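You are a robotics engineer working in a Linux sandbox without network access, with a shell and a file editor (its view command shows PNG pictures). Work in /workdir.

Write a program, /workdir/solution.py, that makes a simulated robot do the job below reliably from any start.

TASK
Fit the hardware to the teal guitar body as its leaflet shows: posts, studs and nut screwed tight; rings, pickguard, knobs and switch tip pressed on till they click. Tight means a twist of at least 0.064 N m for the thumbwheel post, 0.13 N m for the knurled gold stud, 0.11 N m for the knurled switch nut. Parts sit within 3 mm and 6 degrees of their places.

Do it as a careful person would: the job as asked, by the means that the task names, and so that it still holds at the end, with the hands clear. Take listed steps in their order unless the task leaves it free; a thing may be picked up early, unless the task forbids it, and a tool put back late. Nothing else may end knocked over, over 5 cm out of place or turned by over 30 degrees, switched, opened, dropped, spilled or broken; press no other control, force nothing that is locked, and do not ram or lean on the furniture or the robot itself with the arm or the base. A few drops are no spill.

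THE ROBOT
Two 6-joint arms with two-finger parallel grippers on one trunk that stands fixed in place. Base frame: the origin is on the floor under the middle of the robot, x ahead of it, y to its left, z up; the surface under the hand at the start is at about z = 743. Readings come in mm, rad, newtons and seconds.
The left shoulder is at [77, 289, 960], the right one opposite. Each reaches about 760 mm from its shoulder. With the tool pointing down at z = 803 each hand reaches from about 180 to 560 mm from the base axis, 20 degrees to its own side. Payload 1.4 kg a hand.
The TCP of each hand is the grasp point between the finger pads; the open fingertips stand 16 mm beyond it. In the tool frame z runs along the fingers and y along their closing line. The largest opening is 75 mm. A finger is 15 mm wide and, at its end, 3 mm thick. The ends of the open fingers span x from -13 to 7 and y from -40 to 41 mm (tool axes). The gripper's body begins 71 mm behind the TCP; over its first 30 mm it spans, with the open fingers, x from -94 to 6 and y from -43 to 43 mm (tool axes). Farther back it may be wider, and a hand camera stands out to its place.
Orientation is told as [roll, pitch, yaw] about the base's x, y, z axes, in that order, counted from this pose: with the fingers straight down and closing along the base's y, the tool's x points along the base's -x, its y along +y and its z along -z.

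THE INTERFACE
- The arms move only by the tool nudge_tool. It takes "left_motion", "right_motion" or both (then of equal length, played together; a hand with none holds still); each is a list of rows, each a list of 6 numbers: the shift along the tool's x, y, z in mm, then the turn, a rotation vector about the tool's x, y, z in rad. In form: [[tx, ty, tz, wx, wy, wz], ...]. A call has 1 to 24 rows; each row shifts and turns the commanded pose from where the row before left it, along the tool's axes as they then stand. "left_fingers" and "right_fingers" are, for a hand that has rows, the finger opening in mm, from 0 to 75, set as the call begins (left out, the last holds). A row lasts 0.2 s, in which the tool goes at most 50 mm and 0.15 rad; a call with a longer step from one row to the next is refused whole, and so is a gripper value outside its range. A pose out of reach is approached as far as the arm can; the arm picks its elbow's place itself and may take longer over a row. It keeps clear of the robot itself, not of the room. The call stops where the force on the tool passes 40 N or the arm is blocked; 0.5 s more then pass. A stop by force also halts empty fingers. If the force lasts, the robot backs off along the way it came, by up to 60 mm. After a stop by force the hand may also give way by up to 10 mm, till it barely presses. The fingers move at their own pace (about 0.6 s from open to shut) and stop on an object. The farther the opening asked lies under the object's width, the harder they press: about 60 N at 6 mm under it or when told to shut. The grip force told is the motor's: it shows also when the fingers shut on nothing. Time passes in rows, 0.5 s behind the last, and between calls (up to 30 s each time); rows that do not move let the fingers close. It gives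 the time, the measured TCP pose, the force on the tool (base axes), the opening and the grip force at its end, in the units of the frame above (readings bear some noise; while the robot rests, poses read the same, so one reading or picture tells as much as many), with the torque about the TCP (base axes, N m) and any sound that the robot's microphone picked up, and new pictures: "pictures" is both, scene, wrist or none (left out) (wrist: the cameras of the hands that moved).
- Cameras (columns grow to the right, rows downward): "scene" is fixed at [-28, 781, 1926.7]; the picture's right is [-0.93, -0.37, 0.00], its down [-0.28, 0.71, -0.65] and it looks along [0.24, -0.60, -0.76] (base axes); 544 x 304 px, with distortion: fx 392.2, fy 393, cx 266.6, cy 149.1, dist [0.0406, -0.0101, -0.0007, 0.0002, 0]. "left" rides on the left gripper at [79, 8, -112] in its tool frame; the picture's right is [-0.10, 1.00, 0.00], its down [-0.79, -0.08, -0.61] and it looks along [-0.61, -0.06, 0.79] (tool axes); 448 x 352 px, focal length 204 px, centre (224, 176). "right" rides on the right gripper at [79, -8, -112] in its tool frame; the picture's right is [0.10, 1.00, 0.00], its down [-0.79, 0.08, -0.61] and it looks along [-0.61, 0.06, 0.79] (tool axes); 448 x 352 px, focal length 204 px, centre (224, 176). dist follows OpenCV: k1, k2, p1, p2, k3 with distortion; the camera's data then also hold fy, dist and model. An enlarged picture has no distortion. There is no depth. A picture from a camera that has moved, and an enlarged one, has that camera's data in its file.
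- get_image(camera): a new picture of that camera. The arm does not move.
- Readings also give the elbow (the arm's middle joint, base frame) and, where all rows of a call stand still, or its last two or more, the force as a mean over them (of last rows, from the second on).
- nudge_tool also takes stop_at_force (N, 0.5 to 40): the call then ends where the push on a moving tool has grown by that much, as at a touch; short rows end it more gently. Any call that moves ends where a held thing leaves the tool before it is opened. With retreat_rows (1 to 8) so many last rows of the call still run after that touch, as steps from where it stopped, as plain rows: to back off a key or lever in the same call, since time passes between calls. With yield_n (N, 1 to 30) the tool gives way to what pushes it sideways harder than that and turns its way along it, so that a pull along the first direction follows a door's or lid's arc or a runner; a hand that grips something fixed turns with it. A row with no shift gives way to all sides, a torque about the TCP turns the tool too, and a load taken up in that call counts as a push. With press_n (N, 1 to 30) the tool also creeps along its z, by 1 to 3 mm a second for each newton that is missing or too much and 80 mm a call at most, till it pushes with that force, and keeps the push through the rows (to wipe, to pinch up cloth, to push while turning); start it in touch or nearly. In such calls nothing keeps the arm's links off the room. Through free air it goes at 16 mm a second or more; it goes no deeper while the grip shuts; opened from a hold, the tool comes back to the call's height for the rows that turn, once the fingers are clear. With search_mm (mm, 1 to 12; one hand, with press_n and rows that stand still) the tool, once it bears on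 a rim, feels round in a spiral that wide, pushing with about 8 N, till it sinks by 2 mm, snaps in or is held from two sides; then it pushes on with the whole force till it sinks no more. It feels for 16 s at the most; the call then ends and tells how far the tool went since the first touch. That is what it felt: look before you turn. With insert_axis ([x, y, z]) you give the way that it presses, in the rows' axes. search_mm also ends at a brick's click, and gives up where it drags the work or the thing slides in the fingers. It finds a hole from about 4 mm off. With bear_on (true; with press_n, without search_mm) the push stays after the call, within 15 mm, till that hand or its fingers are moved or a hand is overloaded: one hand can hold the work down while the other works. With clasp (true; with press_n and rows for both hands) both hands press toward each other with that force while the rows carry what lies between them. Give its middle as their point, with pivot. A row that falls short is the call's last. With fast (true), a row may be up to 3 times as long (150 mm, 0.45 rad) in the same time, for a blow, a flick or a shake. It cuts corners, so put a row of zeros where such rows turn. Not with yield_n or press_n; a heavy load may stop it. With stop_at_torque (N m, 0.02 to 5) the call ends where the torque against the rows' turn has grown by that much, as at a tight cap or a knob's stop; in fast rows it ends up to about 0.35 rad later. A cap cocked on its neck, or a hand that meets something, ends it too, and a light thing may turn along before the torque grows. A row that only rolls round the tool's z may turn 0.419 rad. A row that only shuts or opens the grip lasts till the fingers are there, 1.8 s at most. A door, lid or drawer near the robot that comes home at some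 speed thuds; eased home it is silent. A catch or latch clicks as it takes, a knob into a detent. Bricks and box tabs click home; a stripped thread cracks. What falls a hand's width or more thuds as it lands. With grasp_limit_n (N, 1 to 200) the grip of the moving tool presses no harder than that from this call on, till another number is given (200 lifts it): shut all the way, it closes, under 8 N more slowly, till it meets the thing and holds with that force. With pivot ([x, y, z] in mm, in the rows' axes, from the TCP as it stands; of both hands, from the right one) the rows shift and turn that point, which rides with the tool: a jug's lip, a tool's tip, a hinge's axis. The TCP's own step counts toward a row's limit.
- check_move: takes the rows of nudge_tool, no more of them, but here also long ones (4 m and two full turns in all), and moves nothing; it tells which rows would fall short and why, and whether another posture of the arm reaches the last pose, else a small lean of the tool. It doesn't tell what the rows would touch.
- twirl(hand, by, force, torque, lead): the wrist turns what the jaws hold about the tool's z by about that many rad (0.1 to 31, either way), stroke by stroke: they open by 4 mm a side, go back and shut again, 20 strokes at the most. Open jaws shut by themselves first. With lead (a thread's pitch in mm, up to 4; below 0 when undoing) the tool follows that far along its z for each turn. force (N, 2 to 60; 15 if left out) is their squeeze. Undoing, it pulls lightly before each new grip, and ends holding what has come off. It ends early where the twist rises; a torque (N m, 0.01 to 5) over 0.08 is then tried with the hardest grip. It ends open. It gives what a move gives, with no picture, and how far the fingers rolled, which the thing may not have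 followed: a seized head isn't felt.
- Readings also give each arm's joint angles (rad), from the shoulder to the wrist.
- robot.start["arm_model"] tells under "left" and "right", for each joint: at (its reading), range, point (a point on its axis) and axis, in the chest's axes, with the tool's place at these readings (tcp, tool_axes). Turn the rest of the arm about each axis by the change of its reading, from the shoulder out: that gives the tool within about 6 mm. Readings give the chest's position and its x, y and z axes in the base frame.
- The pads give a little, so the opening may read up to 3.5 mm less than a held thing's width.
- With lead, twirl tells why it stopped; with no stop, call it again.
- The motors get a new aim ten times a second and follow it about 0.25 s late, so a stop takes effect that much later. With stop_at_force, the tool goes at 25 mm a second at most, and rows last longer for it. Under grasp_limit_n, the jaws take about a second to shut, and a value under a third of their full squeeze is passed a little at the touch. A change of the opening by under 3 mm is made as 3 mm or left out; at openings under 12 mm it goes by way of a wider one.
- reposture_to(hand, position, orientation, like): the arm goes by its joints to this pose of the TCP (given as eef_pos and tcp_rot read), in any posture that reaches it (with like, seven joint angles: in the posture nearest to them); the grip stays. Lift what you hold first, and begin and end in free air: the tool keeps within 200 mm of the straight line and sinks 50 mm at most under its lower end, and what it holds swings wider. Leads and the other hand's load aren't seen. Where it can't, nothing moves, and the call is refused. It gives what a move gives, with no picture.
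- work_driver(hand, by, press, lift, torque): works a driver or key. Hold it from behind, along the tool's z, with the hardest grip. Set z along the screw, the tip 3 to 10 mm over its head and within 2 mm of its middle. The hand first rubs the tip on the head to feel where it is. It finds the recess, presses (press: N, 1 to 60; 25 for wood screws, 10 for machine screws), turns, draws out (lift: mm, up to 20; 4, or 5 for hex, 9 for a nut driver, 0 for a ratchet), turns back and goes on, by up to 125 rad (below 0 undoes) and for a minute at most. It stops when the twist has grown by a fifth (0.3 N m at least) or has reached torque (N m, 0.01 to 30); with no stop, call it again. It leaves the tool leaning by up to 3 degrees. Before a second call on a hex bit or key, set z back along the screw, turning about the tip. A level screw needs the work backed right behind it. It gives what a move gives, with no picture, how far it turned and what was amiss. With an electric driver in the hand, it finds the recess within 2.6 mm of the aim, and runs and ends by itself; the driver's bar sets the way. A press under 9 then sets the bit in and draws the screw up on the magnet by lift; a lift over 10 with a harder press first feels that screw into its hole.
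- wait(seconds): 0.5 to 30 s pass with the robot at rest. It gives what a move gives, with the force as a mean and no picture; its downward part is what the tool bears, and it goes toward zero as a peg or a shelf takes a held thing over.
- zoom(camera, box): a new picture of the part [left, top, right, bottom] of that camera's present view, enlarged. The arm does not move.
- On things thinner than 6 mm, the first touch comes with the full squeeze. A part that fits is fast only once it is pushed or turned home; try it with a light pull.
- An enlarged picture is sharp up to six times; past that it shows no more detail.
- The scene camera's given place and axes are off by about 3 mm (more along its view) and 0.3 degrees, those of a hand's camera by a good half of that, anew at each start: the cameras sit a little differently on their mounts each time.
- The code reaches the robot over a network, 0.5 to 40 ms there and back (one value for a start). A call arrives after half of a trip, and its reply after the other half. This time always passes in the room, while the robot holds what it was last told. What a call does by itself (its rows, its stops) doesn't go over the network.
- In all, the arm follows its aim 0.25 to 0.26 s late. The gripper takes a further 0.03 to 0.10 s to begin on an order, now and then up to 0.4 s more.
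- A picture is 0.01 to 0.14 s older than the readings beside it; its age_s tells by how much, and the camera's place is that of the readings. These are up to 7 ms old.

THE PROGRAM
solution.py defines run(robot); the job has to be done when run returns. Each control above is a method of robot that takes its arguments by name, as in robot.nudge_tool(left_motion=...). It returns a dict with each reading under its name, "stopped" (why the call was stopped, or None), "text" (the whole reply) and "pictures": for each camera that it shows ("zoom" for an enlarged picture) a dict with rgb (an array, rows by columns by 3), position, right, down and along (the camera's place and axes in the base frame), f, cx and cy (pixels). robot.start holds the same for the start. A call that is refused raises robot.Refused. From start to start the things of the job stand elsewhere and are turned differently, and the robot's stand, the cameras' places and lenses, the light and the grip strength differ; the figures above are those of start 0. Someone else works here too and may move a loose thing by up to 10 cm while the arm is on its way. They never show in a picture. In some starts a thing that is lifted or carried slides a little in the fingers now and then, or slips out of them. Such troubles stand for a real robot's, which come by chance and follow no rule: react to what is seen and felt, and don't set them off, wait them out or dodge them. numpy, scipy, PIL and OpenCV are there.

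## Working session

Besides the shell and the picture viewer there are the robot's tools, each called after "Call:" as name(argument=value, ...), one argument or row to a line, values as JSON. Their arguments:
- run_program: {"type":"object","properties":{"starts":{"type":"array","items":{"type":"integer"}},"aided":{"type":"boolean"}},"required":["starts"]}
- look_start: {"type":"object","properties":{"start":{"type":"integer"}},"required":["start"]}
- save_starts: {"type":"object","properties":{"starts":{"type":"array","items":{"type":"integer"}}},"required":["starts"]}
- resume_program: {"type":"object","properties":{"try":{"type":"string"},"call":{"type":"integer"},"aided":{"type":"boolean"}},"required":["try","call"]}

Start 0 reads:
t: 0.0
left_eef_pos: [314.7, 109.3, 974.4]
left_tcp_rot: [-0.012, -0.003, -0.003]
left_contact_force: [0.7, 1.0, 0.2]
left_moment: [0.02, -0.03, -0.01]
left_opening: 75.0
left_finger_force: 0.1
left_joint angles: [0.564, 0.309, 0.0, 1.491, 1.335, 1.562, 0.56]
left_elbow: [145.1, 246.1, 1211.9]
right_eef_pos: [340.7, -245.3, 973.2]
right_tcp_rot: [0.009, -0.002, 0.003]
right_contact_force: [0.0, 0.8, -0.4]
right_moment: [-0.02, 0.04, 0.0]
right_opening: 75.0
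right_finger_force: 0.0
right_joint angles: [0.162, 0.215, 0.0, 1.613, 1.311, 1.562, 0.159]
right_elbow: [134.9, -287.9, 1218.1]
chest position: [0.0, -0.0, 959.8]
chest axes: [[1.0, 0.0, 0.0], [0.0, 1.0, 0.0], [0.0, 0.0, 1.0]]
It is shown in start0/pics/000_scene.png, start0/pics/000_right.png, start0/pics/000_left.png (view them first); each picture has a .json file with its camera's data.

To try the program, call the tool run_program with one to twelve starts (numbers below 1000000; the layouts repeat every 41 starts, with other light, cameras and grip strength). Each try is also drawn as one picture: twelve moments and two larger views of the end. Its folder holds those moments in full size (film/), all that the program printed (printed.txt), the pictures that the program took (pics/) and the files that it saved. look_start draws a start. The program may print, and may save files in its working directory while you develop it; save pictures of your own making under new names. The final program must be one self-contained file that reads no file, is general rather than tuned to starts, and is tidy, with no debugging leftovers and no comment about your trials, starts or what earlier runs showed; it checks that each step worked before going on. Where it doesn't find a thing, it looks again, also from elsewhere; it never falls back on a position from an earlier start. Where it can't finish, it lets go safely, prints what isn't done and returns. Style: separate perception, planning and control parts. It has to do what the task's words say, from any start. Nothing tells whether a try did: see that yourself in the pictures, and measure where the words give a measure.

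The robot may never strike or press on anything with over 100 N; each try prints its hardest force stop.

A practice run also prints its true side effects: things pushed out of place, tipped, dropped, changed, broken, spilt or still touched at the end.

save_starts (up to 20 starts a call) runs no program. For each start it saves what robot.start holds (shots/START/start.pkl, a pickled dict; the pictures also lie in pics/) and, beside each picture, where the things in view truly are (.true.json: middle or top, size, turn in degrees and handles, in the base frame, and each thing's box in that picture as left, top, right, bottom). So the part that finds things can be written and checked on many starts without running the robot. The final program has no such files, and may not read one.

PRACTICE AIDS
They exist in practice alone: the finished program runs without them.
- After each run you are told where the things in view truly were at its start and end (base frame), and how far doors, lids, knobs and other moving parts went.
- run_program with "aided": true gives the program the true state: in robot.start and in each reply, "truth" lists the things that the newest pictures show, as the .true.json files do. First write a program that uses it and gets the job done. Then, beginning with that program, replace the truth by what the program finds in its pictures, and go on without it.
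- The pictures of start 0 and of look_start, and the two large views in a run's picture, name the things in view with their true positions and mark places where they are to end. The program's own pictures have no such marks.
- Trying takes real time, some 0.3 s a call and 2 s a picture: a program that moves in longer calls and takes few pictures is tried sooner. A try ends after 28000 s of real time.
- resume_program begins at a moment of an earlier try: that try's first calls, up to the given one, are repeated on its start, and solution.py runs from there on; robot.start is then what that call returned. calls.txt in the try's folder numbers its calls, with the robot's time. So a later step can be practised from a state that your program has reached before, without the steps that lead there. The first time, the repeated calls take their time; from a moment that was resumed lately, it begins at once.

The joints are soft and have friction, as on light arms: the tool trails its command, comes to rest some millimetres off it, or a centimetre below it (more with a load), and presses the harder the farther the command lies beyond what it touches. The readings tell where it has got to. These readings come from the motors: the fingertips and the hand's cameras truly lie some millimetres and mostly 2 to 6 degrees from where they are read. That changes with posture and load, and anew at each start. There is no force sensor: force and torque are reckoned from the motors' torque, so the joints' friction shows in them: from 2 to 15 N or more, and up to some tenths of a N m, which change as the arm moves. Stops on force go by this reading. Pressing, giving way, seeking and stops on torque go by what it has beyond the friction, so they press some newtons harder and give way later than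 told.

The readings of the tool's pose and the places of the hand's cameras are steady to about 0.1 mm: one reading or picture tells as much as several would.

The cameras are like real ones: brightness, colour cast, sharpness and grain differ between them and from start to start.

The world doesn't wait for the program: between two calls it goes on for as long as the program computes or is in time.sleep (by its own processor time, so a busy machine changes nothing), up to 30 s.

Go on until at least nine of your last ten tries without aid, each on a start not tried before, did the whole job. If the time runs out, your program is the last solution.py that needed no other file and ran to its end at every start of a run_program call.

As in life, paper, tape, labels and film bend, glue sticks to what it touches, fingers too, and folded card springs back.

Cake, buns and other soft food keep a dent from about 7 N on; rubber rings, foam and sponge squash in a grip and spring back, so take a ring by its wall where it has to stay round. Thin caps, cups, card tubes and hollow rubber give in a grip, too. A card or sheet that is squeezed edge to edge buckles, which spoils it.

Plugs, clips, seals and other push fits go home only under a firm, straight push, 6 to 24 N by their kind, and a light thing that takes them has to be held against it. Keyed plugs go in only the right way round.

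```bash
cd /workdir; ls -laR . | head -60; cat start0/pics/*.json; nproc; free -g; python3 -V
```

```text
.:
total 16
drwxr-xr-x  4 agent agent 4096 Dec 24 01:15 .
drwxr-xr-x 22 root  root  4096 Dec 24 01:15 ..
drwxr-xr-x  2 agent agent 4096 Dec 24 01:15 pics
drwxr-xr-x  3 agent agent 4096 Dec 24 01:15 start0

./pics:
total 8
drwxr-xr-x 2 agent agent 4096 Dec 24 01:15 .
drwxr-xr-x 4 agent agent 4096 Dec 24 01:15 ..

./start0:
total 12
drwxr-xr-x 3 agent agent 4096 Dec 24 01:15 .
drwxr-xr-x 4 agent agent 4096 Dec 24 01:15 ..
drwxr-xr-x 2 agent agent 4096 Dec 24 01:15 pics

./start0/pics:
total 796
drwxr-xr-x 2 agent agent   4096 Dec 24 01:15 .
drwxr-xr-x 3 agent agent   4096 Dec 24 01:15 ..
-rw-r--r-- 1 agent agent    198 Jan  1  1970 000_left.json
-rw-r--r-- 1 agent agent 261434 Jan  1  1970 000_left.png
-rw-r--r-- 1 agent agent    197 Jan  1  1970 000_right.json
-rw-r--r-- 1 agent agent 276484 Jan  1  1970 000_right.png
-rw-r--r-- 1 agent agent    276 Jan  1  1970 000_scene.json
-rw-r--r-- 1 agent agent 252016 Jan  1  1970 000_scene.png
{"position": [235.1, 118.5, 1085.9], "right": [0.1014, 0.9948, -0.0121], "down": [0.7856, -0.0726, 0.6144], "along": [0.6104, -0.0718, -0.7889], "f": 204.5, "cx": 224.0, "cy": 176.0, "age_s": 0.103}{"position": [260.7, -255.2, 1086.3], "right": [-0.1003, 0.9949, 0.0088], "down": [0.7861, 0.0738, 0.6136], "along": [0.6099, 0.0686, -0.7895], "f": 204.5, "cx": 224.0, "cy": 176.0, "age_s": 0.092}{"position": [-28.0, 781.0, 1926.7], "right": [-0.9292, -0.3696, 0.0], "down": [-0.2814, 0.7073, -0.6485], "along": [0.2397, -0.6026, -0.7612], "f": 392.2, "cx": 266.6, "cy": 149.1, "fy": 393.0, "dist": [0.0406, -0.0101, -0.0007, 0.0002, 0], "model": "radial", "age_s": 0.092}2
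               total        used        free      shared  buff/cache   available
Mem:               3           0           3           0           0           3
Swap:              0           0           0
Python 3.13.15
```

View /workdir/start0/pics/000_scene.png

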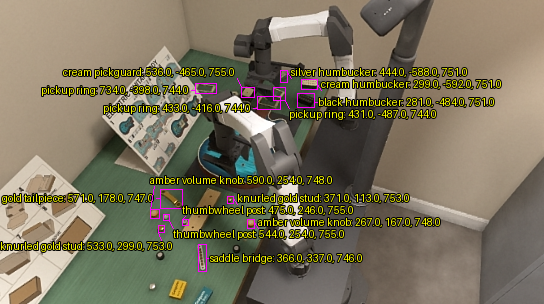

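View /workdir/start0/pics/000_right.png

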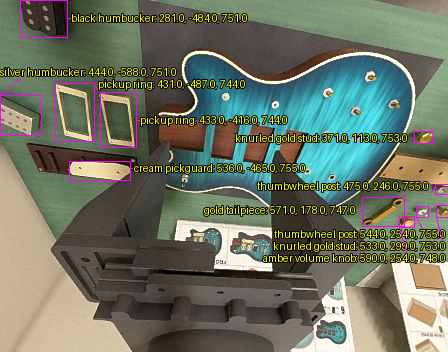

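View /workdir/start0/pics/000_left.png

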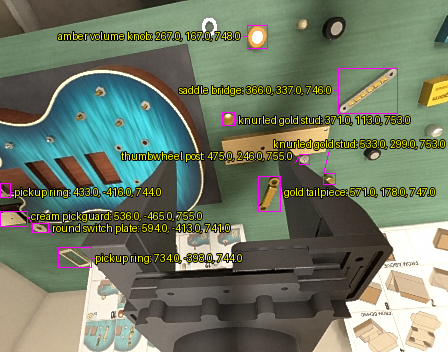

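Call:
save_starts(
  starts=[0,1,2,3,4,5,6,7,8,9,10,11,12,13,14,15,16,17,18,19],
)

```text
shots/0: start.pkl, pics/000_scene.true.json, pics/000_right.true.json, pics/000_left.true.json
shots/1: start.pkl, pics/000_scene.true.json, pics/000_right.true.json, pics/000_left.true.json
shots/2: start.pkl, pics/000_scene.true.json, pics/000_right.true.json, pics/000_left.true.json
shots/3: start.pkl, pics/000_scene.true.json, pics/000_right.true.json, pics/000_left.true.json
shots/4: start.pkl, pics/000_scene.true.json, pics/000_right.true.json, pics/000_left.true.json
shots/5: start.pkl, pics/000_scene.true.json, pics/000_right.true.json, pics/000_left.true.json
shots/6: start.pkl, pics/000_scene.true.json, pics/000_right.true.json, pics/000_left.true.json
shots/7: start.pkl, pics/000_scene.true.json, pics/000_right.true.json, pics/000_left.true.json
shots/8: start.pkl, pics/000_scene.true.json, pics/000_right.true.json, pics/000_left.true.json
shots/9: start.pkl, pics/000_scene.true.json, pics/000_right.true.json, pics/000_left.true.json
shots/10: start.pkl, pics/000_scene.true.json, pics/000_right.true.json, pics/000_left.true.json
shots/11: start.pkl, pics/000_scene.true.json, pics/000_right.true.json, pics/000_left.true.json
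shots/12: start.pkl, pics/000_scene.true.json, pics/000_right.true.json, pics/000_left.true.json
shots/13: start.pkl, pics/000_scene.true.json, pics/000_right.true.json, pics/000_left.true.json
shots/14: start.pkl, pics/000_scene.true.json, pics/000_right.true.json, pics/000_left.true.json
shots/15: start.pkl, pics/000_scene.true.json, pics/000_right.true.json, pics/000_left.true.json
shots/16: start.pkl, pics/000_scene.true.json, pics/000_right.true.json, pics/000_left.true.json
shots/17: start.pkl, pics/000_scene.true.json, pics/000_right.true.json, pics/000_left.true.json
shots/18: start.pkl, pics/000_scene.true.json, pics/000_right.true.json, pics/000_left.true.json
shots/19: start.pkl, pics/000_scene.true.json, pics/000_right.true.json, pics/000_left.true.json
```

Call:
look_start(
  start=0,
)

```text
t: 0.0
left_eef_pos: [314.7, 109.3, 974.4]
left_tcp_rot: [-0.012, -0.003, -0.003]
left_contact_force: [0.7, 1.0, 0.2]
left_moment: [0.02, -0.03, -0.01]
left_opening: 75.0
left_finger_force: 0.1
left_joint angles: [0.564, 0.309, 0.0, 1.491, 1.335, 1.562, 0.56]
left_elbow: [145.1, 246.1, 1211.9]
right_eef_pos: [340.7, -245.3, 973.2]
right_tcp_rot: [0.009, -0.002, 0.003]
right_contact_force: [0.0, 0.8, -0.4]
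right_moment: [-0.02, 0.04, 0.0]
right_opening: 75.0
right_finger_force: 0.0
right_joint angles: [0.162, 0.215, 0.0, 1.613, 1.311, 1.562, 0.159]
right_elbow: [134.9, -287.9, 1218.1]
chest position: [0.0, -0.0, 959.8]
chest axes: [[1.0, 0.0, 0.0], [0.0, 1.0, 0.0], [0.0, 0.0, 1.0]]
pictures: runs/002_start0/pics/000_scene.png, runs/002_start0/pics/000_right.png, runs/002_start0/pics/000_left.png
```

```bash
cd /workdir; ls shots/0 shots/0/pics runs/*; cat shots/0/pics/000_scene.true.json; echo; python3 -c "
import pickle
d=pickle.load(open('shots/0/start.pkl','rb'))
for k,v in d.items():
    if k!='pictures': print(k, repr(v))
for k,v in d['pictures'].items(): print(k, {a:(b if a!='rgb' else b.shape) for a,b in v.items()})
"; pip list 2>/dev/null; which gcc g++ cc
```

```text
runs/002_start0:
pics

shots/0:
pics
start.pkl

shots/0/pics:
000_left.json
000_left.png
000_left.true.json
000_right.json
000_right.png
000_right.true.json
000_scene.json
000_scene.png
000_scene.true.json
{"time_s": 0.0, "things": [{"name": "cream humbucker", "centre": [299.0, -592.0, 751.0], "size": [37.0, 69.0, 23.0], "yaw": -76.0, "tilt": 0, "foot_top_z": [740.0, 763.0], "box": [301, 79, 317, 89]}, {"name": "silver humbucker", "centre": [444.0, -588.0, 751.0], "size": [37.0, 69.0, 23.0], "yaw": 155.0, "tilt": 0, "foot_top_z": [740.0, 763.0], "box": [280, 70, 287, 82]}, {"name": "black humbucker", "centre": [281.0, -484.0, 751.0], "size": [37.0, 69.0, 23.0], "yaw": -100.0, "tilt": 0, "foot_top_z": [740.0, 763.0], "box": [297, 93, 314, 107]}, {"name": "saddle bridge", "centre": [366.0, 337.0, 746.0], "size": [14.0, 88.0, 12.0], "yaw": -144.0, "tilt": 0, "foot_top_z": [740.0, 752.0], "box": [198, 244, 206, 271]}, {"name": "gold tailpiece", "centre": [571.0, 178.0, 747.0], "size": [22.0, 104.0, 14.0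], "yaw": -109.0, "tilt": 0, "foot_top_z": [740.0, 754.0], "box": [160, 189, 182, 208]}, {"name": "round switch plate", "centre": [594.0, -413.0, 741.0], "size": [34.0, 34.0, 3.0], "yaw": -40.0, "tilt": 0, "foot_top_z": [740.0, 743.0]}, {"name": "thumbwheel post", "centre": [544.0, 254.0, 755.0], "size": [17.0, 17.0, 30.0], "yaw": -11.0, "tilt": 0, "foot_top_z": [740.0, 770.0], "box": [163, 214, 169, 220]}, {"name": "thumbwheel post", "centre": [475.0, 246.0, 755.0], "size": [17.0, 17.0, 30.0], "yaw": 151.0, "tilt": 0, "foot_top_z": [740.0, 770.0], "box": [182, 219, 188, 225]}, {"name": "knurled gold stud", "centre": [371.0, 113.0, 753.0], "size": [19.0, 19.0, 26.0], "yaw": 65.0, "tilt": 0, "foot_top_z": [740.0, 766.0], "box": [227, 196, 233, 203]}, {"name": "knurled gold stud", "centre": [533.0, 299.0, 753.0], "size": [19.0, 19.0, 26.0], "yaw": 123.0, "tilt": 0, "foot_top_z": [740.0, 766.0], "box": [158, 225, 164, 232]}, {"name": "pickup ring", "centre": [433.0, -416.0, 744.0], "size": [46.0, 90.0, 8.0], "yaw": -90.0, "tilt": 0, "foot_top_z": [740.0, 748.0], "box": [257, 96, 280, 109]}, {"name": "pickup ring", "centre": [431.0, -487.0, 744.0], "size": [46.0, 90.0, 8.0], "yaw": -97.0, "tilt": 0, "foot_top_z": [740.0, 748.0], "box": [273, 87, 285, 100]}, {"name": "pickup ring", "centre": [734.0, -398.0, 744.0], "size": [46.0, 90.0, 8.0], "yaw": 101.0, "tilt": 0, "foot_top_z": [740.0, 748.0], "box": [195, 83, 216, 93]}, {"name": "cream pickguard", "centre": [536.0, -465.0, 755.0], "size": [119.0, 42.0, 3.0], "yaw": -90.0, "tilt": 0, "foot_top_z": [754.0, 757.0], "box": [241, 87, 254, 97]}, {"name": "amber volume knob", "centre": [590.0, 254.0, 748.0], "size": [25.0, 25.0, 16.0], "yaw": 162.0, "tilt": 0, "foot_top_z": [740.0, 755.0], "box": [150, 209, 159, 218]}, {"name": "amber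 volume knob", "centre": [267.0, 167.0, 748.0], "size": [25.0, 25.0, 16.0], "yaw": -136.0, "tilt": 0, "foot_top_z": [740.0, 755.0], "box": [247, 219, 254, 228]}]}
stopped None
text 't: 0.0\nleft_eef_pos: [314.7, 109.3, 974.4]\nleft_tcp_rot: [-0.012, -0.003, -0.003]\nleft_contact_force: [0.7, 1.0, 0.2]\nleft_moment: [0.02, -0.03, -0.01]\nleft_opening: 75.0\nleft_finger_force: 0.1\nleft_joint angles: [0.564, 0.309, 0.0, 1.491, 1.335, 1.562, 0.56]\nleft_elbow: [145.1, 246.1, 1211.9]\nright_eef_pos: [340.7, -245.3, 973.2]\nright_tcp_rot: [0.009, -0.002, 0.003]\nright_contact_force: [0.0, 0.8, -0.4]\nright_moment: [-0.02, 0.04, 0.0]\nright_opening: 75.0\nright_finger_force: 0.0\nright_joint angles: [0.162, 0.215, 0.0, 1.613, 1.311, 1.562, 0.159]\nright_elbow: [134.9, -287.9, 1218.1]\nchest position: [0.0, -0.0, 959.8]\nchest axes: [[1.0, 0.0, 0.0], [0.0, 1.0, 0.0], [0.0, 0.0, 1.0]]'
t 0.0
left_eef_pos [314.7, 109.3, 974.4]
left_tcp_rot [-0.012, -0.003, -0.003]
left_contact_force [0.7, 1.0, 0.2]
left_moment [0.02, -0.03, -0.01]
left_opening 75.0
left_finger_force 0.1
left_joint angles [0.564, 0.309, 0.0, 1.491, 1.335, 1.562, 0.56]
left_elbow [145.1, 246.1, 1211.9]
right_eef_pos [340.7, -245.3, 973.2]
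right_tcp_rot [0.009, -0.002, 0.003]
right_contact_force [0.0, 0.8, -0.4]
right_moment [-0.02, 0.04, 0.0]
right_opening 75.0
right_finger_force 0.0
right_joint angles [0.162, 0.215, 0.0, 1.613, 1.311, 1.562, 0.159]
right_elbow [134.9, -287.9, 1218.1]
chest position [0.0, -0.0, 959.8]
chest axes [[1.0, 0.0, 0.0], [0.0, 1.0, 0.0], [0.0, 0.0, 1.0]]
arm_model {'left': {'at': [0.56426, 0.30823, 0.0, 1.48981, 1.33465, 1.56172, 0.56077], 'range': [[-2.58309, 3.01942], [-1.53589, 2.05949], [0.0, 0.0], [0.03491, 3.05433], [-1.53589, 1.53589], [0.03491, 3.10669], [-2.05949, 2.05949]], 'point': [[60.0, 300.0, -40.9], [76.9, 289.3, 0.0], [76.9, 289.3, 0.0], [144.6, 246.5, 251.6], [357.7, 111.6, 254.8], [391.6, 90.1, 181.2], [358.4, 110.8, 145.5]], 'axis': [[0.0, 0.0, -1.0], [0.5347, 0.845, 0.0], [0.0, 0.0, 0.0], [0.5347, 0.845, 0.0], [0.5347, 0.845, 0.0], [0.845, -0.5347, 0.009], [-0.0028, 0.0124, 0.9999]], 'slides': [False, False, False, False, False, False, False], 'tcp': [314.7, 109.3, 14.4], 'tool_axes': [[-1.0, 0.0035, -0.0028], [0.0035, 0.9999, -0.0124], [0.0028, -0.0124, -0.9999]]}, 'right': {'at': [0.16249, 0.2152, 0.0, 1.61303, 1.31004, 1.56207, 0.15917], 'range': [[-2.58309, 3.01942], [-1.53589, 2.05949], [0.0, 0.0], [0.03491, 3.05433], [-1.53589, 1.53589], [0.03491, 3.10669], [-2.05949, 2.05949]], 'point': [[60.0, -300.0, -40.9], [79.7, -296.7, 0.0], [79.7, -296.7, 0.0], [135.3, -287.6, 257.9], [384.2, -246.8, 253.6], [423.5, -240.4, 179.7], [384.5, -246.5, 144.3]], 'axis': [[0.0, 0.0, 1.0], [-0.1618, 0.9868, 0.0], [0.0, 0.0, 0.0], [-0.1618, 0.9868, 0.0], [-0.1618, 0.9868, 0.0], [-0.9868, -0.1618, -0.0033], [0.0019, 0.0091, -1.0]], 'slides': [False, False, False, False, False, False, False], 'tcp': [340.8, -245.4, 13.2], 'tool_axes': [[-1.0, -0.0033, -0.0019], [-0.0033, 1.0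, 0.0091], [0.0019, 0.0091, -1.0]]}}
scene {'position': array([ -28. ,  781. , 1926.7]), 'right': array([-0.9292, -0.3696,  0.    ]), 'down': array([-0.2814,  0.7073, -0.6485]), 'along': array([ 0.2397, -0.6026, -0.7612]), 'f': 392.2, 'cx': 266.6, 'cy': 149.1, 'fy': 393.0, 'dist': array([ 0.0406, -0.0101, -0.0007,  0.0002,  0.    ]), 'model': 'radial', 'age_s': 0.092, 'rgb': (304, 544, 3)}
right {'position': array([ 260.7, -255.2, 1086.3]), 'right': array([-0.1003,  0.9949,  0.0088]), 'down': array([0.7861, 0.0738, 0.6136]), 'along': array([ 0.6099,  0.0686, -0.7895]), 'f': 204.5, 'cx': 224.0, 'cy': 176.0, 'age_s': 0.092, 'rgb': (352, 448, 3)}
left {'position': array([ 235.1,  118.5, 1085.9]), 'right': array([ 0.1014,  0.9948, -0.0121]), 'down': array([ 0.7856, -0.0726,  0.6144]), 'along': array([ 0.6104, -0.0718, -0.7889]), 'f': 204.5, 'cx': 224.0, 'cy': 176.0, 'age_s': 0.103, 'rgb': (352, 448, 3)}which: no gcc in (/usr/local/sbin:/usr/local/bin:/usr/sbin:/usr/bin:/sbin:/bin)
which: no g++ in (/usr/local/sbin:/usr/local/bin:/usr/sbin:/usr/bin:/sbin:/bin)
which: no cc in (/usr/local/sbin:/usr/local/bin:/usr/sbin:/usr/bin:/sbin:/bin)
```

```bash
cd /workdir; python3 -c "
import json
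for s in (0,1,2):
  for c in ('left','right'):
    print(s,c)
    d=json.load(open(f'shots/{s}/pics/000_{c}.true.json'))
    print([k for k in d])
    for t in d['things']: print(t)
"; python3 -c "
import cv2,scipy,numpy,PIL;print(cv2.__version__,scipy.__version__,numpy.__version__,PIL.__version__)"; python3 -c "help('modules')" 2>/dev/null | tail -70 | tr -s ' \n' ' ' | cut -c1-3000; ls $(python3 -c "import numpy,os;print(os.path.dirname(os.path.dirname(numpy.__file__)))")
```

```text
0 left
['time_s', 'things']
{'name': 'cream humbucker', 'centre': [299.0, -592.0, 751.0], 'size': [37.0, 69.0, 23.0], 'yaw': -76.0, 'tilt': 0, 'foot_top_z': [740.0, 763.0]}
{'name': 'silver humbucker', 'centre': [444.0, -588.0, 751.0], 'size': [37.0, 69.0, 23.0], 'yaw': 155.0, 'tilt': 0, 'foot_top_z': [740.0, 763.0]}
{'name': 'black humbucker', 'centre': [281.0, -484.0, 751.0], 'size': [37.0, 69.0, 23.0], 'yaw': -100.0, 'tilt': 0, 'foot_top_z': [740.0, 763.0]}
{'name': 'saddle bridge', 'centre': [366.0, 337.0, 746.0], 'size': [14.0, 88.0, 12.0], 'yaw': -144.0, 'tilt': 0, 'foot_top_z': [740.0, 752.0], 'box': [338, 68, 397, 113]}
{'name': 'gold tailpiece', 'centre': [571.0, 178.0, 747.0], 'size': [22.0, 104.0, 14.0], 'yaw': -109.0, 'tilt': 0, 'foot_top_z': [740.0, 754.0], 'box': [258, 176, 280, 211]}
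{'name': 'round switch plate', 'centre': [594.0, -413.0, 741.0], 'size': [34.0, 34.0, 3.0], 'yaw': -40.0, 'tilt': 0, 'foot_top_z': [740.0, 743.0], 'box': [32, 223, 48, 232]}
{'name': 'thumbwheel post', 'centre': [544.0, 254.0, 755.0], 'size': [17.0, 17.0, 30.0], 'yaw': -11.0, 'tilt': 0, 'foot_top_z': [740.0, 770.0]}
{'name': 'thumbwheel post', 'centre': [475.0, 246.0, 755.0], 'size': [17.0, 17.0, 30.0], 'yaw': 151.0, 'tilt': 0, 'foot_top_z': [740.0, 770.0], 'box': [299, 154, 309, 164]}
{'name': 'knurled gold stud', 'centre': [371.0, 113.0, 753.0], 'size': [19.0, 19.0, 26.0], 'yaw': 65.0, 'tilt': 0, 'foot_top_z': [740.0, 766.0], 'box': [222, 112, 234, 125]}
{'name': 'knurled gold stud', 'centre': [533.0, 299.0, 753.0], 'size': [19.0, 19.0, 26.0], 'yaw': 123.0, 'tilt': 0, 'foot_top_z': [740.0, 766.0], 'box': [323, 173, 335, 184]}
{'name': 'pickup ring', 'centre': [433.0, -416.0, 744.0], 'size': [46.0, 90.0, 8.0], 'yaw': -90.0, 'tilt': 0, 'foot_top_z': [740.0, 748.0], 'box': [0, 183, 10, 197]}
{'name': 'pickup ring', 'centre': [431.0, -487.0, 744.0], 'size': [46.0, 90.0, 8.0], 'yaw': -97.0, 'tilt': 0, 'foot_top_z': [740.0, 748.0]}
{'name': 'pickup ring', 'centre': [734.0, -398.0, 744.0], 'size': [46.0, 90.0, 8.0], 'yaw': 101.0, 'tilt': 0, 'foot_top_z': [740.0, 748.0], 'box': [58, 247, 91, 267]}
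{'name': 'cream pickguard', 'centre': [536.0, -465.0, 755.0], 'size': [119.0, 42.0, 3.0], 'yaw': -90.0, 'tilt': 0, 'foot_top_z': [754.0, 757.0], 'box': [0, 211, 27, 226]}
{'name': 'amber volume knob', 'centre': [590.0, 254.0, 748.0], 'size': [25.0, 25.0, 16.0], 'yaw': 162.0, 'tilt': 0, 'foot_top_z': [740.0, 755.0]}
{'name': 'amber volume knob', 'centre': [267.0, 167.0, 748.0], 'size': [25.0, 25.0, 16.0], 'yaw': -136.0, 'tilt': 0, 'foot_top_z': [740.0, 755.0], 'box': [247, 25, 267, 48]}
0 right
['time_s', 'things']
{'name': 'cream humbucker', 'centre': [299.0, -592.0, 751.0], 'size': [37.0, 69.0, 23.0], 'yaw': -76.0, 'tilt': 0, 'foot_top_z': [740.0, 763.0]}
{'name': 'silver humbucker', 'centre': [444.0, -588.0, 751.0], 'size': [37.0, 69.0, 23.0], 'yaw': 155.0, 'tilt': 0, 'foot_top_z': [740.0, 763.0], 'box': [0, 95, 41, 135]}
{'name': 'black humbucker', 'centre': [281.0, -484.0, 751.0], 'size': [37.0, 69.0, 23.0], 'yaw': -100.0, 'tilt': 0, 'foot_top_z': [740.0, 763.0], 'box': [20, 0, 67, 37]}
{'name': 'saddle bridge', 'centre': [366.0, 337.0, 746.0], 'size': [14.0, 88.0, 12.0], 'yaw': -144.0, 'tilt': 0, 'foot_top_z': [740.0, 752.0]}
{'name': 'gold tailpiece', 'centre': [571.0, 178.0, 747.0], 'size': [22.0, 104.0, 14.0], 'yaw': -109.0, 'tilt': 0, 'foot_top_z': [740.0, 754.0], 'box': [362, 197, 404, 226]}
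{'name': 'round switch plate', 'centre': [594.0, -413.0, 741.0], 'size': [34.0, 34.0, 3.0], 'yaw': -40.0, 'tilt': 0, 'foot_top_z': [740.0, 743.0]}
{'name': 'thumbwheel post', 'centre': [544.0, 254.0, 755.0], 'size': [17.0, 17.0, 30.0], 'yaw': -11.0, 'tilt': 0, 'foot_top_z': [740.0, 770.0], 'box': [416, 206, 428, 217]}
{'name': 'thumbwheel post', 'centre': [475.0, 246.0, 755.0], 'size': [17.0, 17.0, 30.0], 'yaw': 151.0, 'tilt': 0, 'foot_top_z': [740.0, 770.0], 'box': [435, 184, 448, 194]}
{'name': 'knurled gold stud', 'centre': [371.0, 113.0, 753.0], 'size': [19.0, 19.0, 26.0], 'yaw': 65.0, 'tilt': 0, 'foot_top_z': [740.0, 766.0], 'box': [414, 131, 433, 143]}
{'name': 'knurled gold stud', 'centre': [533.0, 299.0, 753.0], 'size': [19.0, 19.0, 26.0], 'yaw': 123.0, 'tilt': 0, 'foot_top_z': [740.0, 766.0], 'box': [436, 205, 448, 217]}
{'name': 'pickup ring', 'centre': [433.0, -416.0, 744.0], 'size': [46.0, 90.0, 8.0], 'yaw': -90.0, 'tilt': 0, 'foot_top_z': [740.0, 748.0], 'box': [100, 92, 136, 147]}
{'name': 'pickup ring', 'centre': [431.0, -487.0, 744.0], 'size': [46.0, 90.0, 8.0], 'yaw': -97.0, 'tilt': 0, 'foot_top_z': [740.0, 748.0], 'box': [55, 83, 94, 141]}
{'name': 'pickup ring', 'centre': [734.0, -398.0, 744.0], 'size': [46.0, 90.0, 8.0], 'yaw': 101.0, 'tilt': 0, 'foot_top_z': [740.0, 748.0]}
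{'name': 'cream pickguard', 'centre': [536.0, -465.0, 755.0], 'size': [119.0, 42.0, 3.0], 'yaw': -90.0, 'tilt': 0, 'foot_top_z': [754.0, 757.0], 'box': [69, 161, 130, 180]}
{'name': 'amber volume knob', 'centre': [590.0, 254.0, 748.0], 'size': [25.0, 25.0, 16.0], 'yaw': 162.0, 'tilt': 0, 'foot_top_z': [740.0, 755.0], 'box': [399, 216, 414, 227]}
{'name': 'amber volume knob', 'centre': [267.0, 167.0, 748.0], 'size': [25.0, 25.0, 16.0], 'yaw': -136.0, 'tilt': 0, 'foot_top_z': [740.0, 755.0]}
1 left
['time_s', 'things']
{'name': 'cream humbucker', 'centre': [285.0, -396.0, 751.0], 'size': [37.0, 69.0, 23.0], 'yaw': -24.0, 'tilt': 0, 'foot_top_z': [740.0, 763.0]}
{'name': 'silver humbucker', 'centre': [222.0, -523.0, 751.0], 'size': [37.0, 69.0, 23.0], 'yaw': -93.0, 'tilt': 0, 'foot_top_z': [740.0, 763.0]}
{'name': 'saddle bridge', 'centre': [438.0, 449.0, 746.0], 'size': [14.0, 88.0, 12.0], 'yaw': -37.0, 'tilt': 0, 'foot_top_z': [740.0, 752.0], 'box': [223, 166, 261, 190]}
{'name': 'gold tailpiece', 'centre': [509.0, 235.0, 747.0], 'size': [22.0, 104.0, 14.0], 'yaw': -4.0, 'tilt': 0, 'foot_top_z': [740.0, 754.0]}
{'name': 'round switch plate', 'centre': [331.0, -552.0, 741.0], 'size': [34.0, 34.0, 3.0], 'yaw': 112.0, 'tilt': 0, 'foot_top_z': [740.0, 743.0]}
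{'name': 'thumbwheel post', 'centre': [645.0, 172.0, 755.0], 'size': [17.0, 17.0, 30.0], 'yaw': 111.0, 'tilt': 0, 'foot_top_z': [740.0, 770.0]}
{'name': 'thumbwheel post', 'centre': [574.0, 321.0, 755.0], 'size': [17.0, 17.0, 30.0], 'yaw': -165.0, 'tilt': 0, 'foot_top_z': [740.0, 770.0], 'box': [191, 225, 198, 235]}
{'name': 'knurled gold stud', 'centre': [556.0, 190.0, 753.0], 'size': [19.0, 19.0, 26.0], 'yaw': 143.0, 'tilt': 0, 'foot_top_z': [740.0, 766.0]}
{'name': 'knurled gold stud', 'centre': [200.0, 314.0, 753.0], 'size': [19.0, 19.0, 26.0], 'yaw': -143.0, 'tilt': 0, 'foot_top_z': [740.0, 766.0], 'box': [125, 44, 141, 61]}
{'name': 'pickup ring', 'centre': [383.0, -382.0, 744.0], 'size': [46.0, 90.0, 8.0], 'yaw': -89.0, 'tilt': 0, 'foot_top_z': [740.0, 748.0]}
{'name': 'pickup ring', 'centre': [336.0, -484.0, 744.0], 'size': [46.0, 90.0, 8.0], 'yaw': -80.0, 'tilt': 0, 'foot_top_z': [740.0, 748.0]}
{'name': 'pickup ring', 'centre': [619.0, -440.0, 744.0], 'size': [46.0, 90.0, 8.0], 'yaw': -59.0, 'tilt': 0, 'foot_top_z': [740.0, 748.0]}
{'name': 'cream pickguard', 'centre': [483.0, -435.0, 755.0], 'size': [119.0, 42.0, 3.0], 'yaw': -92.0, 'tilt': 0, 'foot_top_z': [754.0, 757.0]}
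{'name': 'amber volume knob', 'centre': [493.0, 350.0, 748.0], 'size': [25.0, 25.0, 16.0], 'yaw': -143.0, 'tilt': 0, 'foot_top_z': [740.0, 755.0], 'box': [194, 196, 206, 209]}
{'name': 'amber volume knob', 'centre': [229.0, 249.0, 748.0], 'size': [25.0, 25.0, 16.0], 'yaw': 37.0, 'tilt': 0, 'foot_top_z': [740.0, 755.0], 'box': [93, 70, 115, 89]}
{'name': 'black tone knob', 'centre': [237.0, 366.0, 748.0], 'size': [25.0, 25.0, 16.0], 'yaw': 84.0, 'tilt': 0, 'foot_top_z': [740.0, 755.0], 'box': [169, 66, 187, 86]}
1 right
['time_s', 'things']
{'name': 'cream humbucker', 'centre': [285.0, -396.0, 751.0], 'size': [37.0, 69.0, 23.0], 'yaw': -24.0, 'tilt': 0, 'foot_top_z': [740.0, 763.0], 'box': [0, 3, 70, 64]}
{'name': 'silver humbucker', 'centre': [222.0, -523.0, 751.0], 'size': [37.0, 69.0, 23.0], 'yaw': -93.0, 'tilt': 0, 'foot_top_z': [740.0, 763.0]}
{'name': 'saddle bridge', 'centre': [438.0, 449.0, 746.0], 'size': [14.0, 88.0, 12.0], 'yaw': -37.0, 'tilt': 0, 'foot_top_z': [740.0, 752.0]}
{'name': 'gold tailpiece', 'centre': [509.0, 235.0, 747.0], 'size': [22.0, 104.0, 14.0], 'yaw': -4.0, 'tilt': 0, 'foot_top_z': [740.0, 754.0], 'box': [344, 191, 385, 205]}
{'name': 'round switch plate', 'centre': [331.0, -552.0, 741.0], 'size': [34.0, 34.0, 3.0], 'yaw': 112.0, 'tilt': 0, 'foot_top_z': [740.0, 743.0]}
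{'name': 'thumbwheel post', 'centre': [645.0, 172.0, 755.0], 'size': [17.0, 17.0, 30.0], 'yaw': 111.0, 'tilt': 0, 'foot_top_z': [740.0, 770.0]}
{'name': 'thumbwheel post', 'centre': [574.0, 321.0, 755.0], 'size': [17.0, 17.0, 30.0], 'yaw': -165.0, 'tilt': 0, 'foot_top_z': [740.0, 770.0], 'box': [378, 217, 387, 227]}
{'name': 'knurled gold stud', 'centre': [556.0, 190.0, 753.0], 'size': [19.0, 19.0, 26.0], 'yaw': 143.0, 'tilt': 0, 'foot_top_z': [740.0, 766.0]}
{'name': 'knurled gold stud', 'centre': [200.0, 314.0, 753.0], 'size': [19.0, 19.0, 26.0], 'yaw': -143.0, 'tilt': 0, 'foot_top_z': [740.0, 766.0]}
{'name': 'pickup ring', 'centre': [383.0, -382.0, 744.0], 'size': [46.0, 90.0, 8.0], 'yaw': -89.0, 'tilt': 0, 'foot_top_z': [740.0, 748.0], 'box': [44, 76, 94, 134]}
{'name': 'pickup ring', 'centre': [336.0, -484.0, 744.0], 'size': [46.0, 90.0, 8.0], 'yaw': -80.0, 'tilt': 0, 'foot_top_z': [740.0, 748.0], 'box': [0, 58, 23, 97]}
{'name': 'pickup ring', 'centre': [619.0, -440.0, 744.0], 'size': [46.0, 90.0, 8.0], 'yaw': -59.0, 'tilt': 0, 'foot_top_z': [740.0, 748.0], 'box': [50, 185, 92, 217]}
{'name': 'cream pickguard', 'centre': [483.0, -435.0, 755.0], 'size': [119.0, 42.0, 3.0], 'yaw': -92.0, 'tilt': 0, 'foot_top_z': [754.0, 757.0], 'box': [19, 147, 89, 170]}
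{'name': 'amber volume knob', 'centre': [493.0, 350.0, 748.0], 'size': [25.0, 25.0, 16.0], 'yaw': -143.0, 'tilt': 0, 'foot_top_z': [740.0, 755.0], 'box': [405, 194, 421, 205]}
{'name': 'amber volume knob', 'centre': [229.0, 249.0, 748.0], 'size': [25.0, 25.0, 16.0], 'yaw': 37.0, 'tilt': 0, 'foot_top_z': [740.0, 755.0]}
{'name': 'black tone knob', 'centre': [237.0, 366.0, 748.0], 'size': [25.0, 25.0, 16.0], 'yaw': 84.0, 'tilt': 0, 'foot_top_z': [740.0, 755.0]}
2 left
['time_s', 'things']
{'name': 'cream humbucker', 'centre': [243.0, -538.0, 751.0], 'size': [37.0, 69.0, 23.0], 'yaw': 46.0, 'tilt': 0, 'foot_top_z': [740.0, 763.0]}
{'name': 'silver humbucker', 'centre': [257.0, -460.0, 751.0], 'size': [37.0, 69.0, 23.0], 'yaw': 84.0, 'tilt': 0, 'foot_top_z': [740.0, 763.0]}
{'name': 'black humbucker', 'centre': [214.0, -632.0, 751.0], 'size': [37.0, 69.0, 23.0], 'yaw': -169.0, 'tilt': 0, 'foot_top_z': [740.0, 763.0]}
{'name': 'saddle bridge', 'centre': [487.0, 80.0, 746.0], 'size': [14.0, 88.0, 12.0], 'yaw': -60.0, 'tilt': 0, 'foot_top_z': [740.0, 752.0], 'box': [82, 173, 120, 202]}
{'name': 'gold tailpiece', 'centre': [349.0, 303.0, 747.0], 'size': [22.0, 104.0, 14.0], 'yaw': -37.0, 'tilt': 0, 'foot_top_z': [740.0, 754.0], 'box': [159, 97, 216, 136]}
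{'name': 'round switch plate', 'centre': [394.0, -560.0, 746.0], 'size': [34.0, 34.0, 3.0], 'yaw': -158.0, 'tilt': 15, 'foot_top_z': [738.0, 753.0]}
{'name': 'thumbwheel post', 'centre': [247.0, 211.0, 755.0], 'size': [17.0, 17.0, 30.0], 'yaw': -153.0, 'tilt': 0, 'foot_top_z': [740.0, 770.0], 'box': [101, 49, 116, 63]}
{'name': 'thumbwheel post', 'centre': [450.0, 198.0, 755.0], 'size': [17.0, 17.0, 30.0], 'yaw': -109.0, 'tilt': 0, 'foot_top_z': [740.0, 770.0], 'box': [142, 168, 152, 178]}
{'name': 'knurled gold stud', 'centre': [628.0, 120.0, 753.0], 'size': [19.0, 19.0, 26.0], 'yaw': 104.0, 'tilt': 0, 'foot_top_z': [740.0, 766.0]}
{'name': 'knurled gold stud', 'centre': [234.0, 164.0, 753.0], 'size': [19.0, 19.0, 26.0], 'yaw': 67.0, 'tilt': 0, 'foot_top_z': [740.0, 766.0], 'box': [61, 42, 81, 59]}
{'name': 'pickup ring', 'centre': [607.0, -468.0, 744.0], 'size': [46.0, 90.0, 8.0], 'yaw': -55.0, 'tilt': 0, 'foot_top_z': [740.0, 748.0]}
{'name': 'pickup ring', 'centre': [380.0, -548.0, 744.0], 'size': [46.0, 90.0, 8.0], 'yaw': -119.0, 'tilt': 0, 'foot_top_z': [740.0, 748.0]}
{'name': 'pickup ring', 'centre': [377.0, -662.0, 744.0], 'size': [46.0, 90.0, 8.0], 'yaw': 84.0, 'tilt': 0, 'foot_top_z': [740.0, 748.0]}
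{'name': 'cream pickguard', 'centre': [486.0, -515.0, 755.0], 'size': [119.0, 42.0, 3.0], 'yaw': -90.0, 'tilt': 0, 'foot_top_z': [754.0, 757.0]}
{'name': 'amber volume knob', 'centre': [532.0, 302.0, 748.0], 'size': [25.0, 25.0, 16.0], 'yaw': 174.0, 'tilt': 0, 'foot_top_z': [740.0, 755.0], 'box': [199, 191, 211, 204]}
{'name': 'amber volume knob', 'centre': [469.0, 142.0, 748.0], 'size': [25.0, 25.0, 16.0], 'yaw': -126.0, 'tilt': 0, 'foot_top_z': [740.0, 755.0], 'box': [118, 174, 133, 187]}
2 right
['time_s', 'things']
{'name': 'cream humbucker', 'centre': [243.0, -538.0, 751.0], 'size': [37.0, 69.0, 23.0], 'yaw': 46.0, 'tilt': 0, 'foot_top_z': [740.0, 763.0], 'box': [10, 0, 71, 31]}
{'name': 'silver humbucker', 'centre': [257.0, -460.0, 751.0], 'size': [37.0, 69.0, 23.0], 'yaw': 84.0, 'tilt': 0, 'foot_top_z': [740.0, 763.0], 'box': [91, 0, 130, 56]}
{'name': 'black humbucker', 'centre': [214.0, -632.0, 751.0], 'size': [37.0, 69.0, 23.0], 'yaw': -169.0, 'tilt': 0, 'foot_top_z': [740.0, 763.0]}
{'name': 'saddle bridge', 'centre': [487.0, 80.0, 746.0], 'size': [14.0, 88.0, 12.0], 'yaw': -60.0, 'tilt': 0, 'foot_top_z': [740.0, 752.0], 'box': [376, 171, 388, 200]}
{'name': 'gold tailpiece', 'centre': [349.0, 303.0, 747.0], 'size': [22.0, 104.0, 14.0], 'yaw': -37.0, 'tilt': 0, 'foot_top_z': [740.0, 754.0]}
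{'name': 'round switch plate', 'centre': [394.0, -560.0, 746.0], 'size': [34.0, 34.0, 3.0], 'yaw': -158.0, 'tilt': 15, 'foot_top_z': [738.0, 753.0], 'box': [56, 103, 81, 122]}
{'name': 'thumbwheel post', 'centre': [247.0, 211.0, 755.0], 'size': [17.0, 17.0, 30.0], 'yaw': -153.0, 'tilt': 0, 'foot_top_z': [740.0, 770.0]}
{'name': 'thumbwheel post', 'centre': [450.0, 198.0, 755.0], 'size': [17.0, 17.0, 30.0], 'yaw': -109.0, 'tilt': 0, 'foot_top_z': [740.0, 770.0], 'box': [437, 177, 448, 186]}
{'name': 'knurled gold stud', 'centre': [628.0, 120.0, 753.0], 'size': [19.0, 19.0, 26.0], 'yaw': 104.0, 'tilt': 0, 'foot_top_z': [740.0, 766.0], 'box': [361, 224, 371, 234]}
{'name': 'knurled gold stud', 'centre': [234.0, 164.0, 753.0], 'size': [19.0, 19.0, 26.0], 'yaw': 67.0, 'tilt': 0, 'foot_top_z': [740.0, 766.0]}
{'name': 'pickup ring', 'centre': [607.0, -468.0, 744.0], 'size': [46.0, 90.0, 8.0], 'yaw': -55.0, 'tilt': 0, 'foot_top_z': [740.0, 748.0]}
{'name': 'pickup ring', 'centre': [380.0, -548.0, 744.0], 'size': [46.0, 90.0, 8.0], 'yaw': -119.0, 'tilt': 0, 'foot_top_z': [740.0, 748.0], 'box': [53, 72, 97, 133]}
{'name': 'pickup ring', 'centre': [377.0, -662.0, 744.0], 'size': [46.0, 90.0, 8.0], 'yaw': 84.0, 'tilt': 0, 'foot_top_z': [740.0, 748.0], 'box': [0, 66, 25, 124]}
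{'name': 'cream pickguard', 'centre': [486.0, -515.0, 755.0], 'size': [119.0, 42.0, 3.0], 'yaw': -90.0, 'tilt': 0, 'foot_top_z': [754.0, 757.0], 'box': [75, 154, 138, 174]}
{'name': 'amber volume knob', 'centre': [532.0, 302.0, 748.0], 'size': [25.0, 25.0, 16.0], 'yaw': 174.0, 'tilt': 0, 'foot_top_z': [740.0, 755.0]}
{'name': 'amber volume knob', 'centre': [469.0, 142.0, 748.0], 'size': [25.0, 25.0, 16.0], 'yaw': -126.0, 'tilt': 0, 'foot_top_z': [740.0, 755.0], 'box': [404, 177, 421, 190]}
4.12.0 1.16.1 2.3.5 12.3.0
_blake2 _testclinic_limited gettext shlex _bz2 _testexternalinspection glfw shutil _codecs _testimportmultiple glob signal _codecs_cn _testinternalcapi graphlib site _codecs_hk _testlimitedcapi grp smtplib _codecs_iso2022 _testmultiphase gzip socket _codecs_jp _testsinglephase hashlib socketserver _codecs_kr _thread heapq sqlite3 _codecs_tw _threading_local hmac sre_compile _collections _tokenize html sre_constants _collections_abc _tracemalloc http sre_parse _colorize _typing idlelib ssl _compat_pickle _uuid imaplib stat _compression _warnings importlib statistics _contextvars _weakref importlib_resources string _csv _weakrefset inspect stringprep _ctypes _xxtestfuzz io struct _ctypes_test _zoneinfo ipaddress subprocess _curses abc itertools symtable _curses_panel absl json sys _datetime antigravity keyword sysconfig _dbm argparse linecache syslog _decimal array locale tabnanny _elementtree ast logging tarfile _functools asyncio lzma tempfile _gdbm atexit mailbox termios _hashlib base64 marshal test _heapq bdb math textwrap _imp binascii mimetypes this _interpchannels bisect mmap threading _interpqueues builtins modulefinder time _interpreters bz2 mujoco timeit _io cProfile multiprocessing tkinter _ios_support calendar netrc token _json cmath ntpath tokenize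 _locale cmd nturl2path tomllib _lsprof code numbers trace _lzma codecs numpy traceback _markupbase codeop opcode tracemalloc _md5 collections operator tty _multibytecodec colorsys optparse turtle _multiprocessing compileall os turtledemo _opcode concurrent pathlib types _opcode_metadata configparser pdb typing _operator contextlib pickle typing_extensions _osx_support contextvars pickletools unicodedata _pickle copy pkgutil unittest _posixshmem copyreg platform urllib _posixsubprocess csv plistlib uuid _py_abc ctypes poplib venv _pydatetime curses posix warnings _pydecimal cv2 posixpath wave _pyio dataclasses pprint weakref _pylong datetime profile webbrowser _pyrepl dbm pstats wsgiref _queue decimal pty xml _random difflib pwd xmlrpc _sha1 dis py_compile xxlimited _sha2 doctest pyclbr xxlimited_35 _sha3 email pydoc xxsubtype _signal encodings pydoc_data zipapp _sitebuiltins ensurepip pyexpat zipfile _socket enum queue zipimport _sqlite3 errno quopri zipp _sre etils random zlib _ssl faulthandler re zoneinfo Enter any module name to get more help. Or, type "modules spam" to search for modules whose name or summary contain the string "spam". 
OpenGL
PIL
__pycache__
absl
absl_py-2.2.2.dist-info
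etils
etils-1.12.0.dist-info
fsspec
fsspec-2024.12.0.dist-info
glfw
glfw-2.10.0.dist-info
importlib_resources
importlib_resources-6.4.4.dist-info
mujoco
mujoco-3.10.0.dist-info
mujoco.libs
numpy
numpy-2.3.5.dist-info
numpy.libs
pillow-12.3.0.dist-info
pillow.libs
pyopengl-3.1.10.dist-info
scipy
scipy-1.16.1.dist-info
scipy.libs
typing_extensions-4.15.0.dist-info
typing_extensions.py
zipp
zipp-3.21.0.dist-info
```

```bash
cd /workdir; mkdir -p v; python3 -c "
import pickle,numpy as np,cv2
ims=[pickle.load(open(f'shots/{s}/start.pkl','rb'))['pictures']['scene']['rgb'] for s in range(12)]
print([i.shape for i in ims])
M=np.vstack([np.hstack(ims[i*3:i*3+3]) for i in range(4)])
cv2.imwrite('v/scenes.png',M[...,::-1])
"
```

```text
[(304, 544, 3), (304, 544, 3), (304, 544, 3), (304, 544, 3), (304, 544, 3), (304, 544, 3), (304, 544, 3), (304, 544, 3), (304, 544, 3), (304, 544, 3), (304, 544, 3), (304, 544, 3)]
```

View /workdir/v/scenes.png

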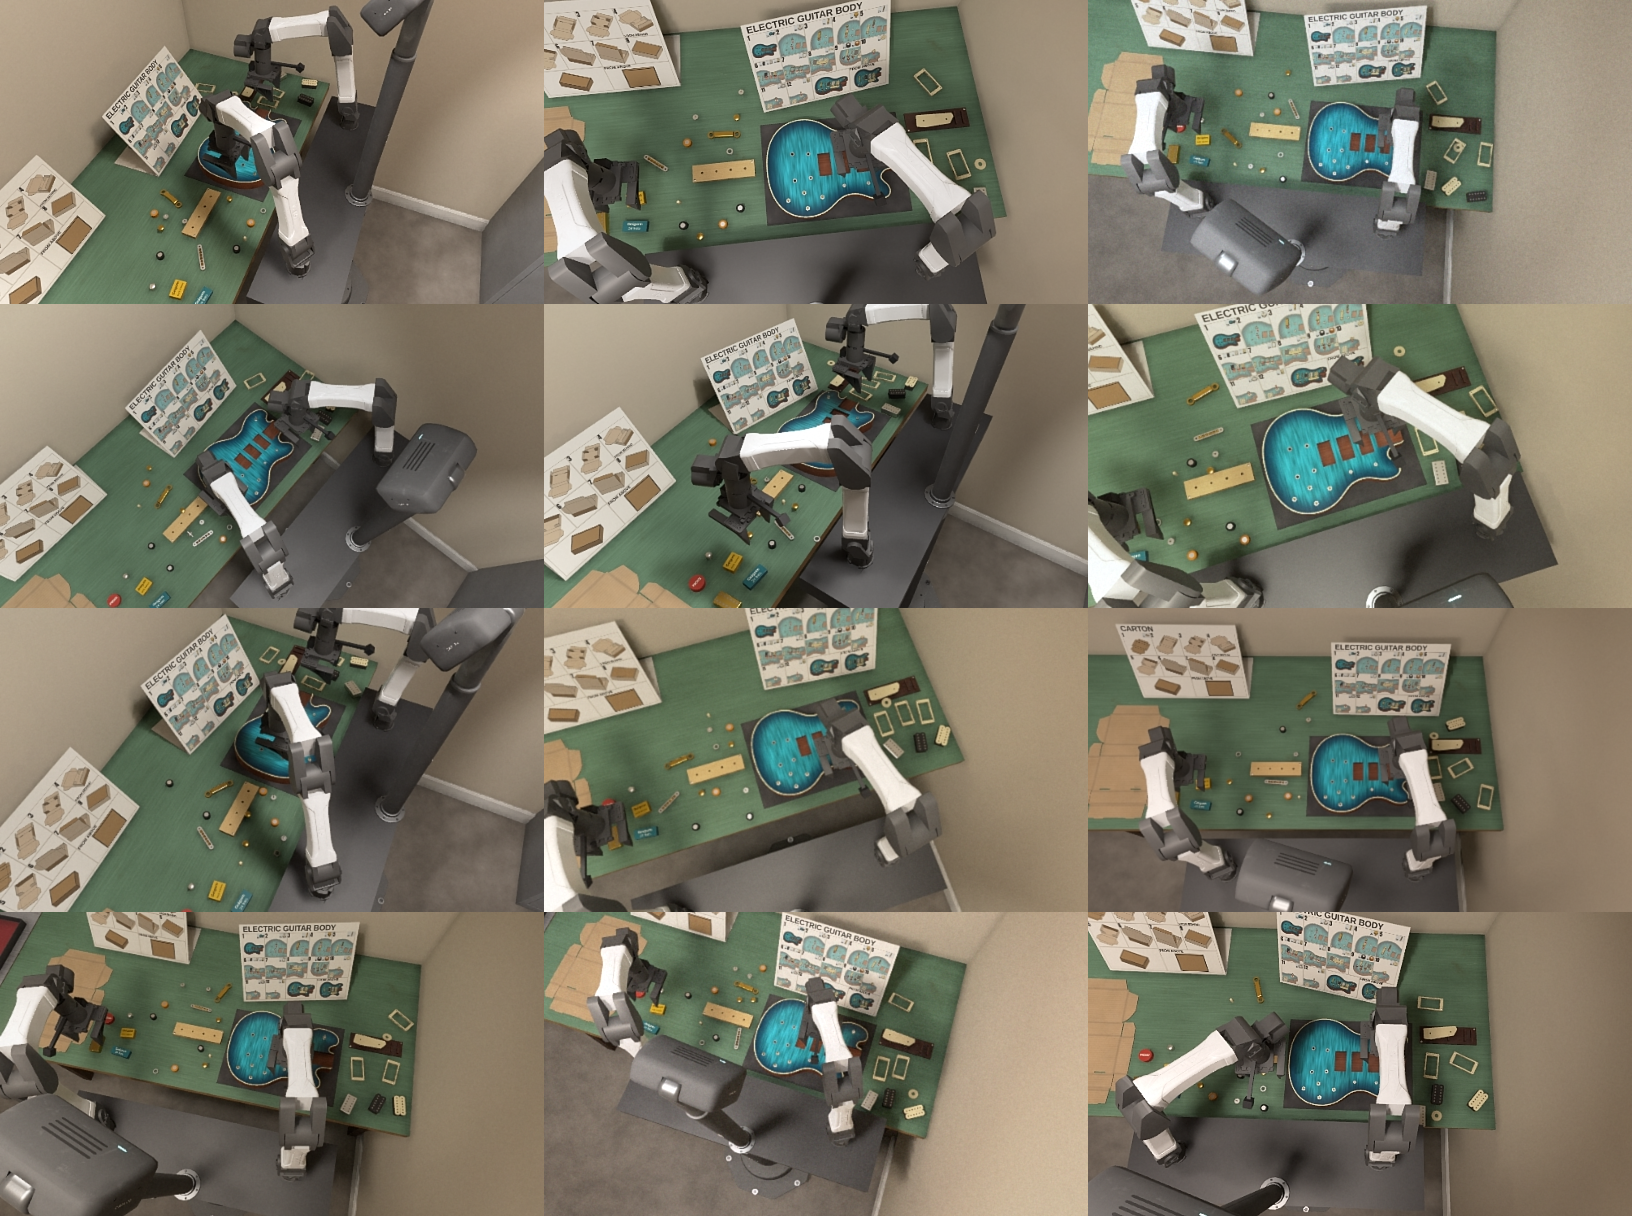

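```bash
cd /workdir; cat > solution.py <<'E'
import numpy as np, cv2, time, os
def run(robot):
    print(os.getcwd(), [a for a in dir(robot) if not a.startswith('_')])
    def z(cam, box, name):
        t=time.time()
        r=robot.zoom(camera=cam, box=box)
        p=r['pictures']['zoom']
        print(name, time.time()-t, r['text'], {k:(v if k!='rgb' else v.shape) for k,v in p.items()})
        cv2.imwrite(name+'.png', p['rgb'][...,::-1])
    z('scene',[190,0,360,115],'leaf')
    z('scene',[190,0,280,60],'leaf1')
    z('scene',[200,100,380,230],'body')
    z('scene',[90,80,230,250],'left')
    z('scene',[340,50,470,230],'right')
    z('right',[100,50,300,200],'wr')
    z('right',[150,100,200,150],'wr2')
E
```

```text
(no output)
```

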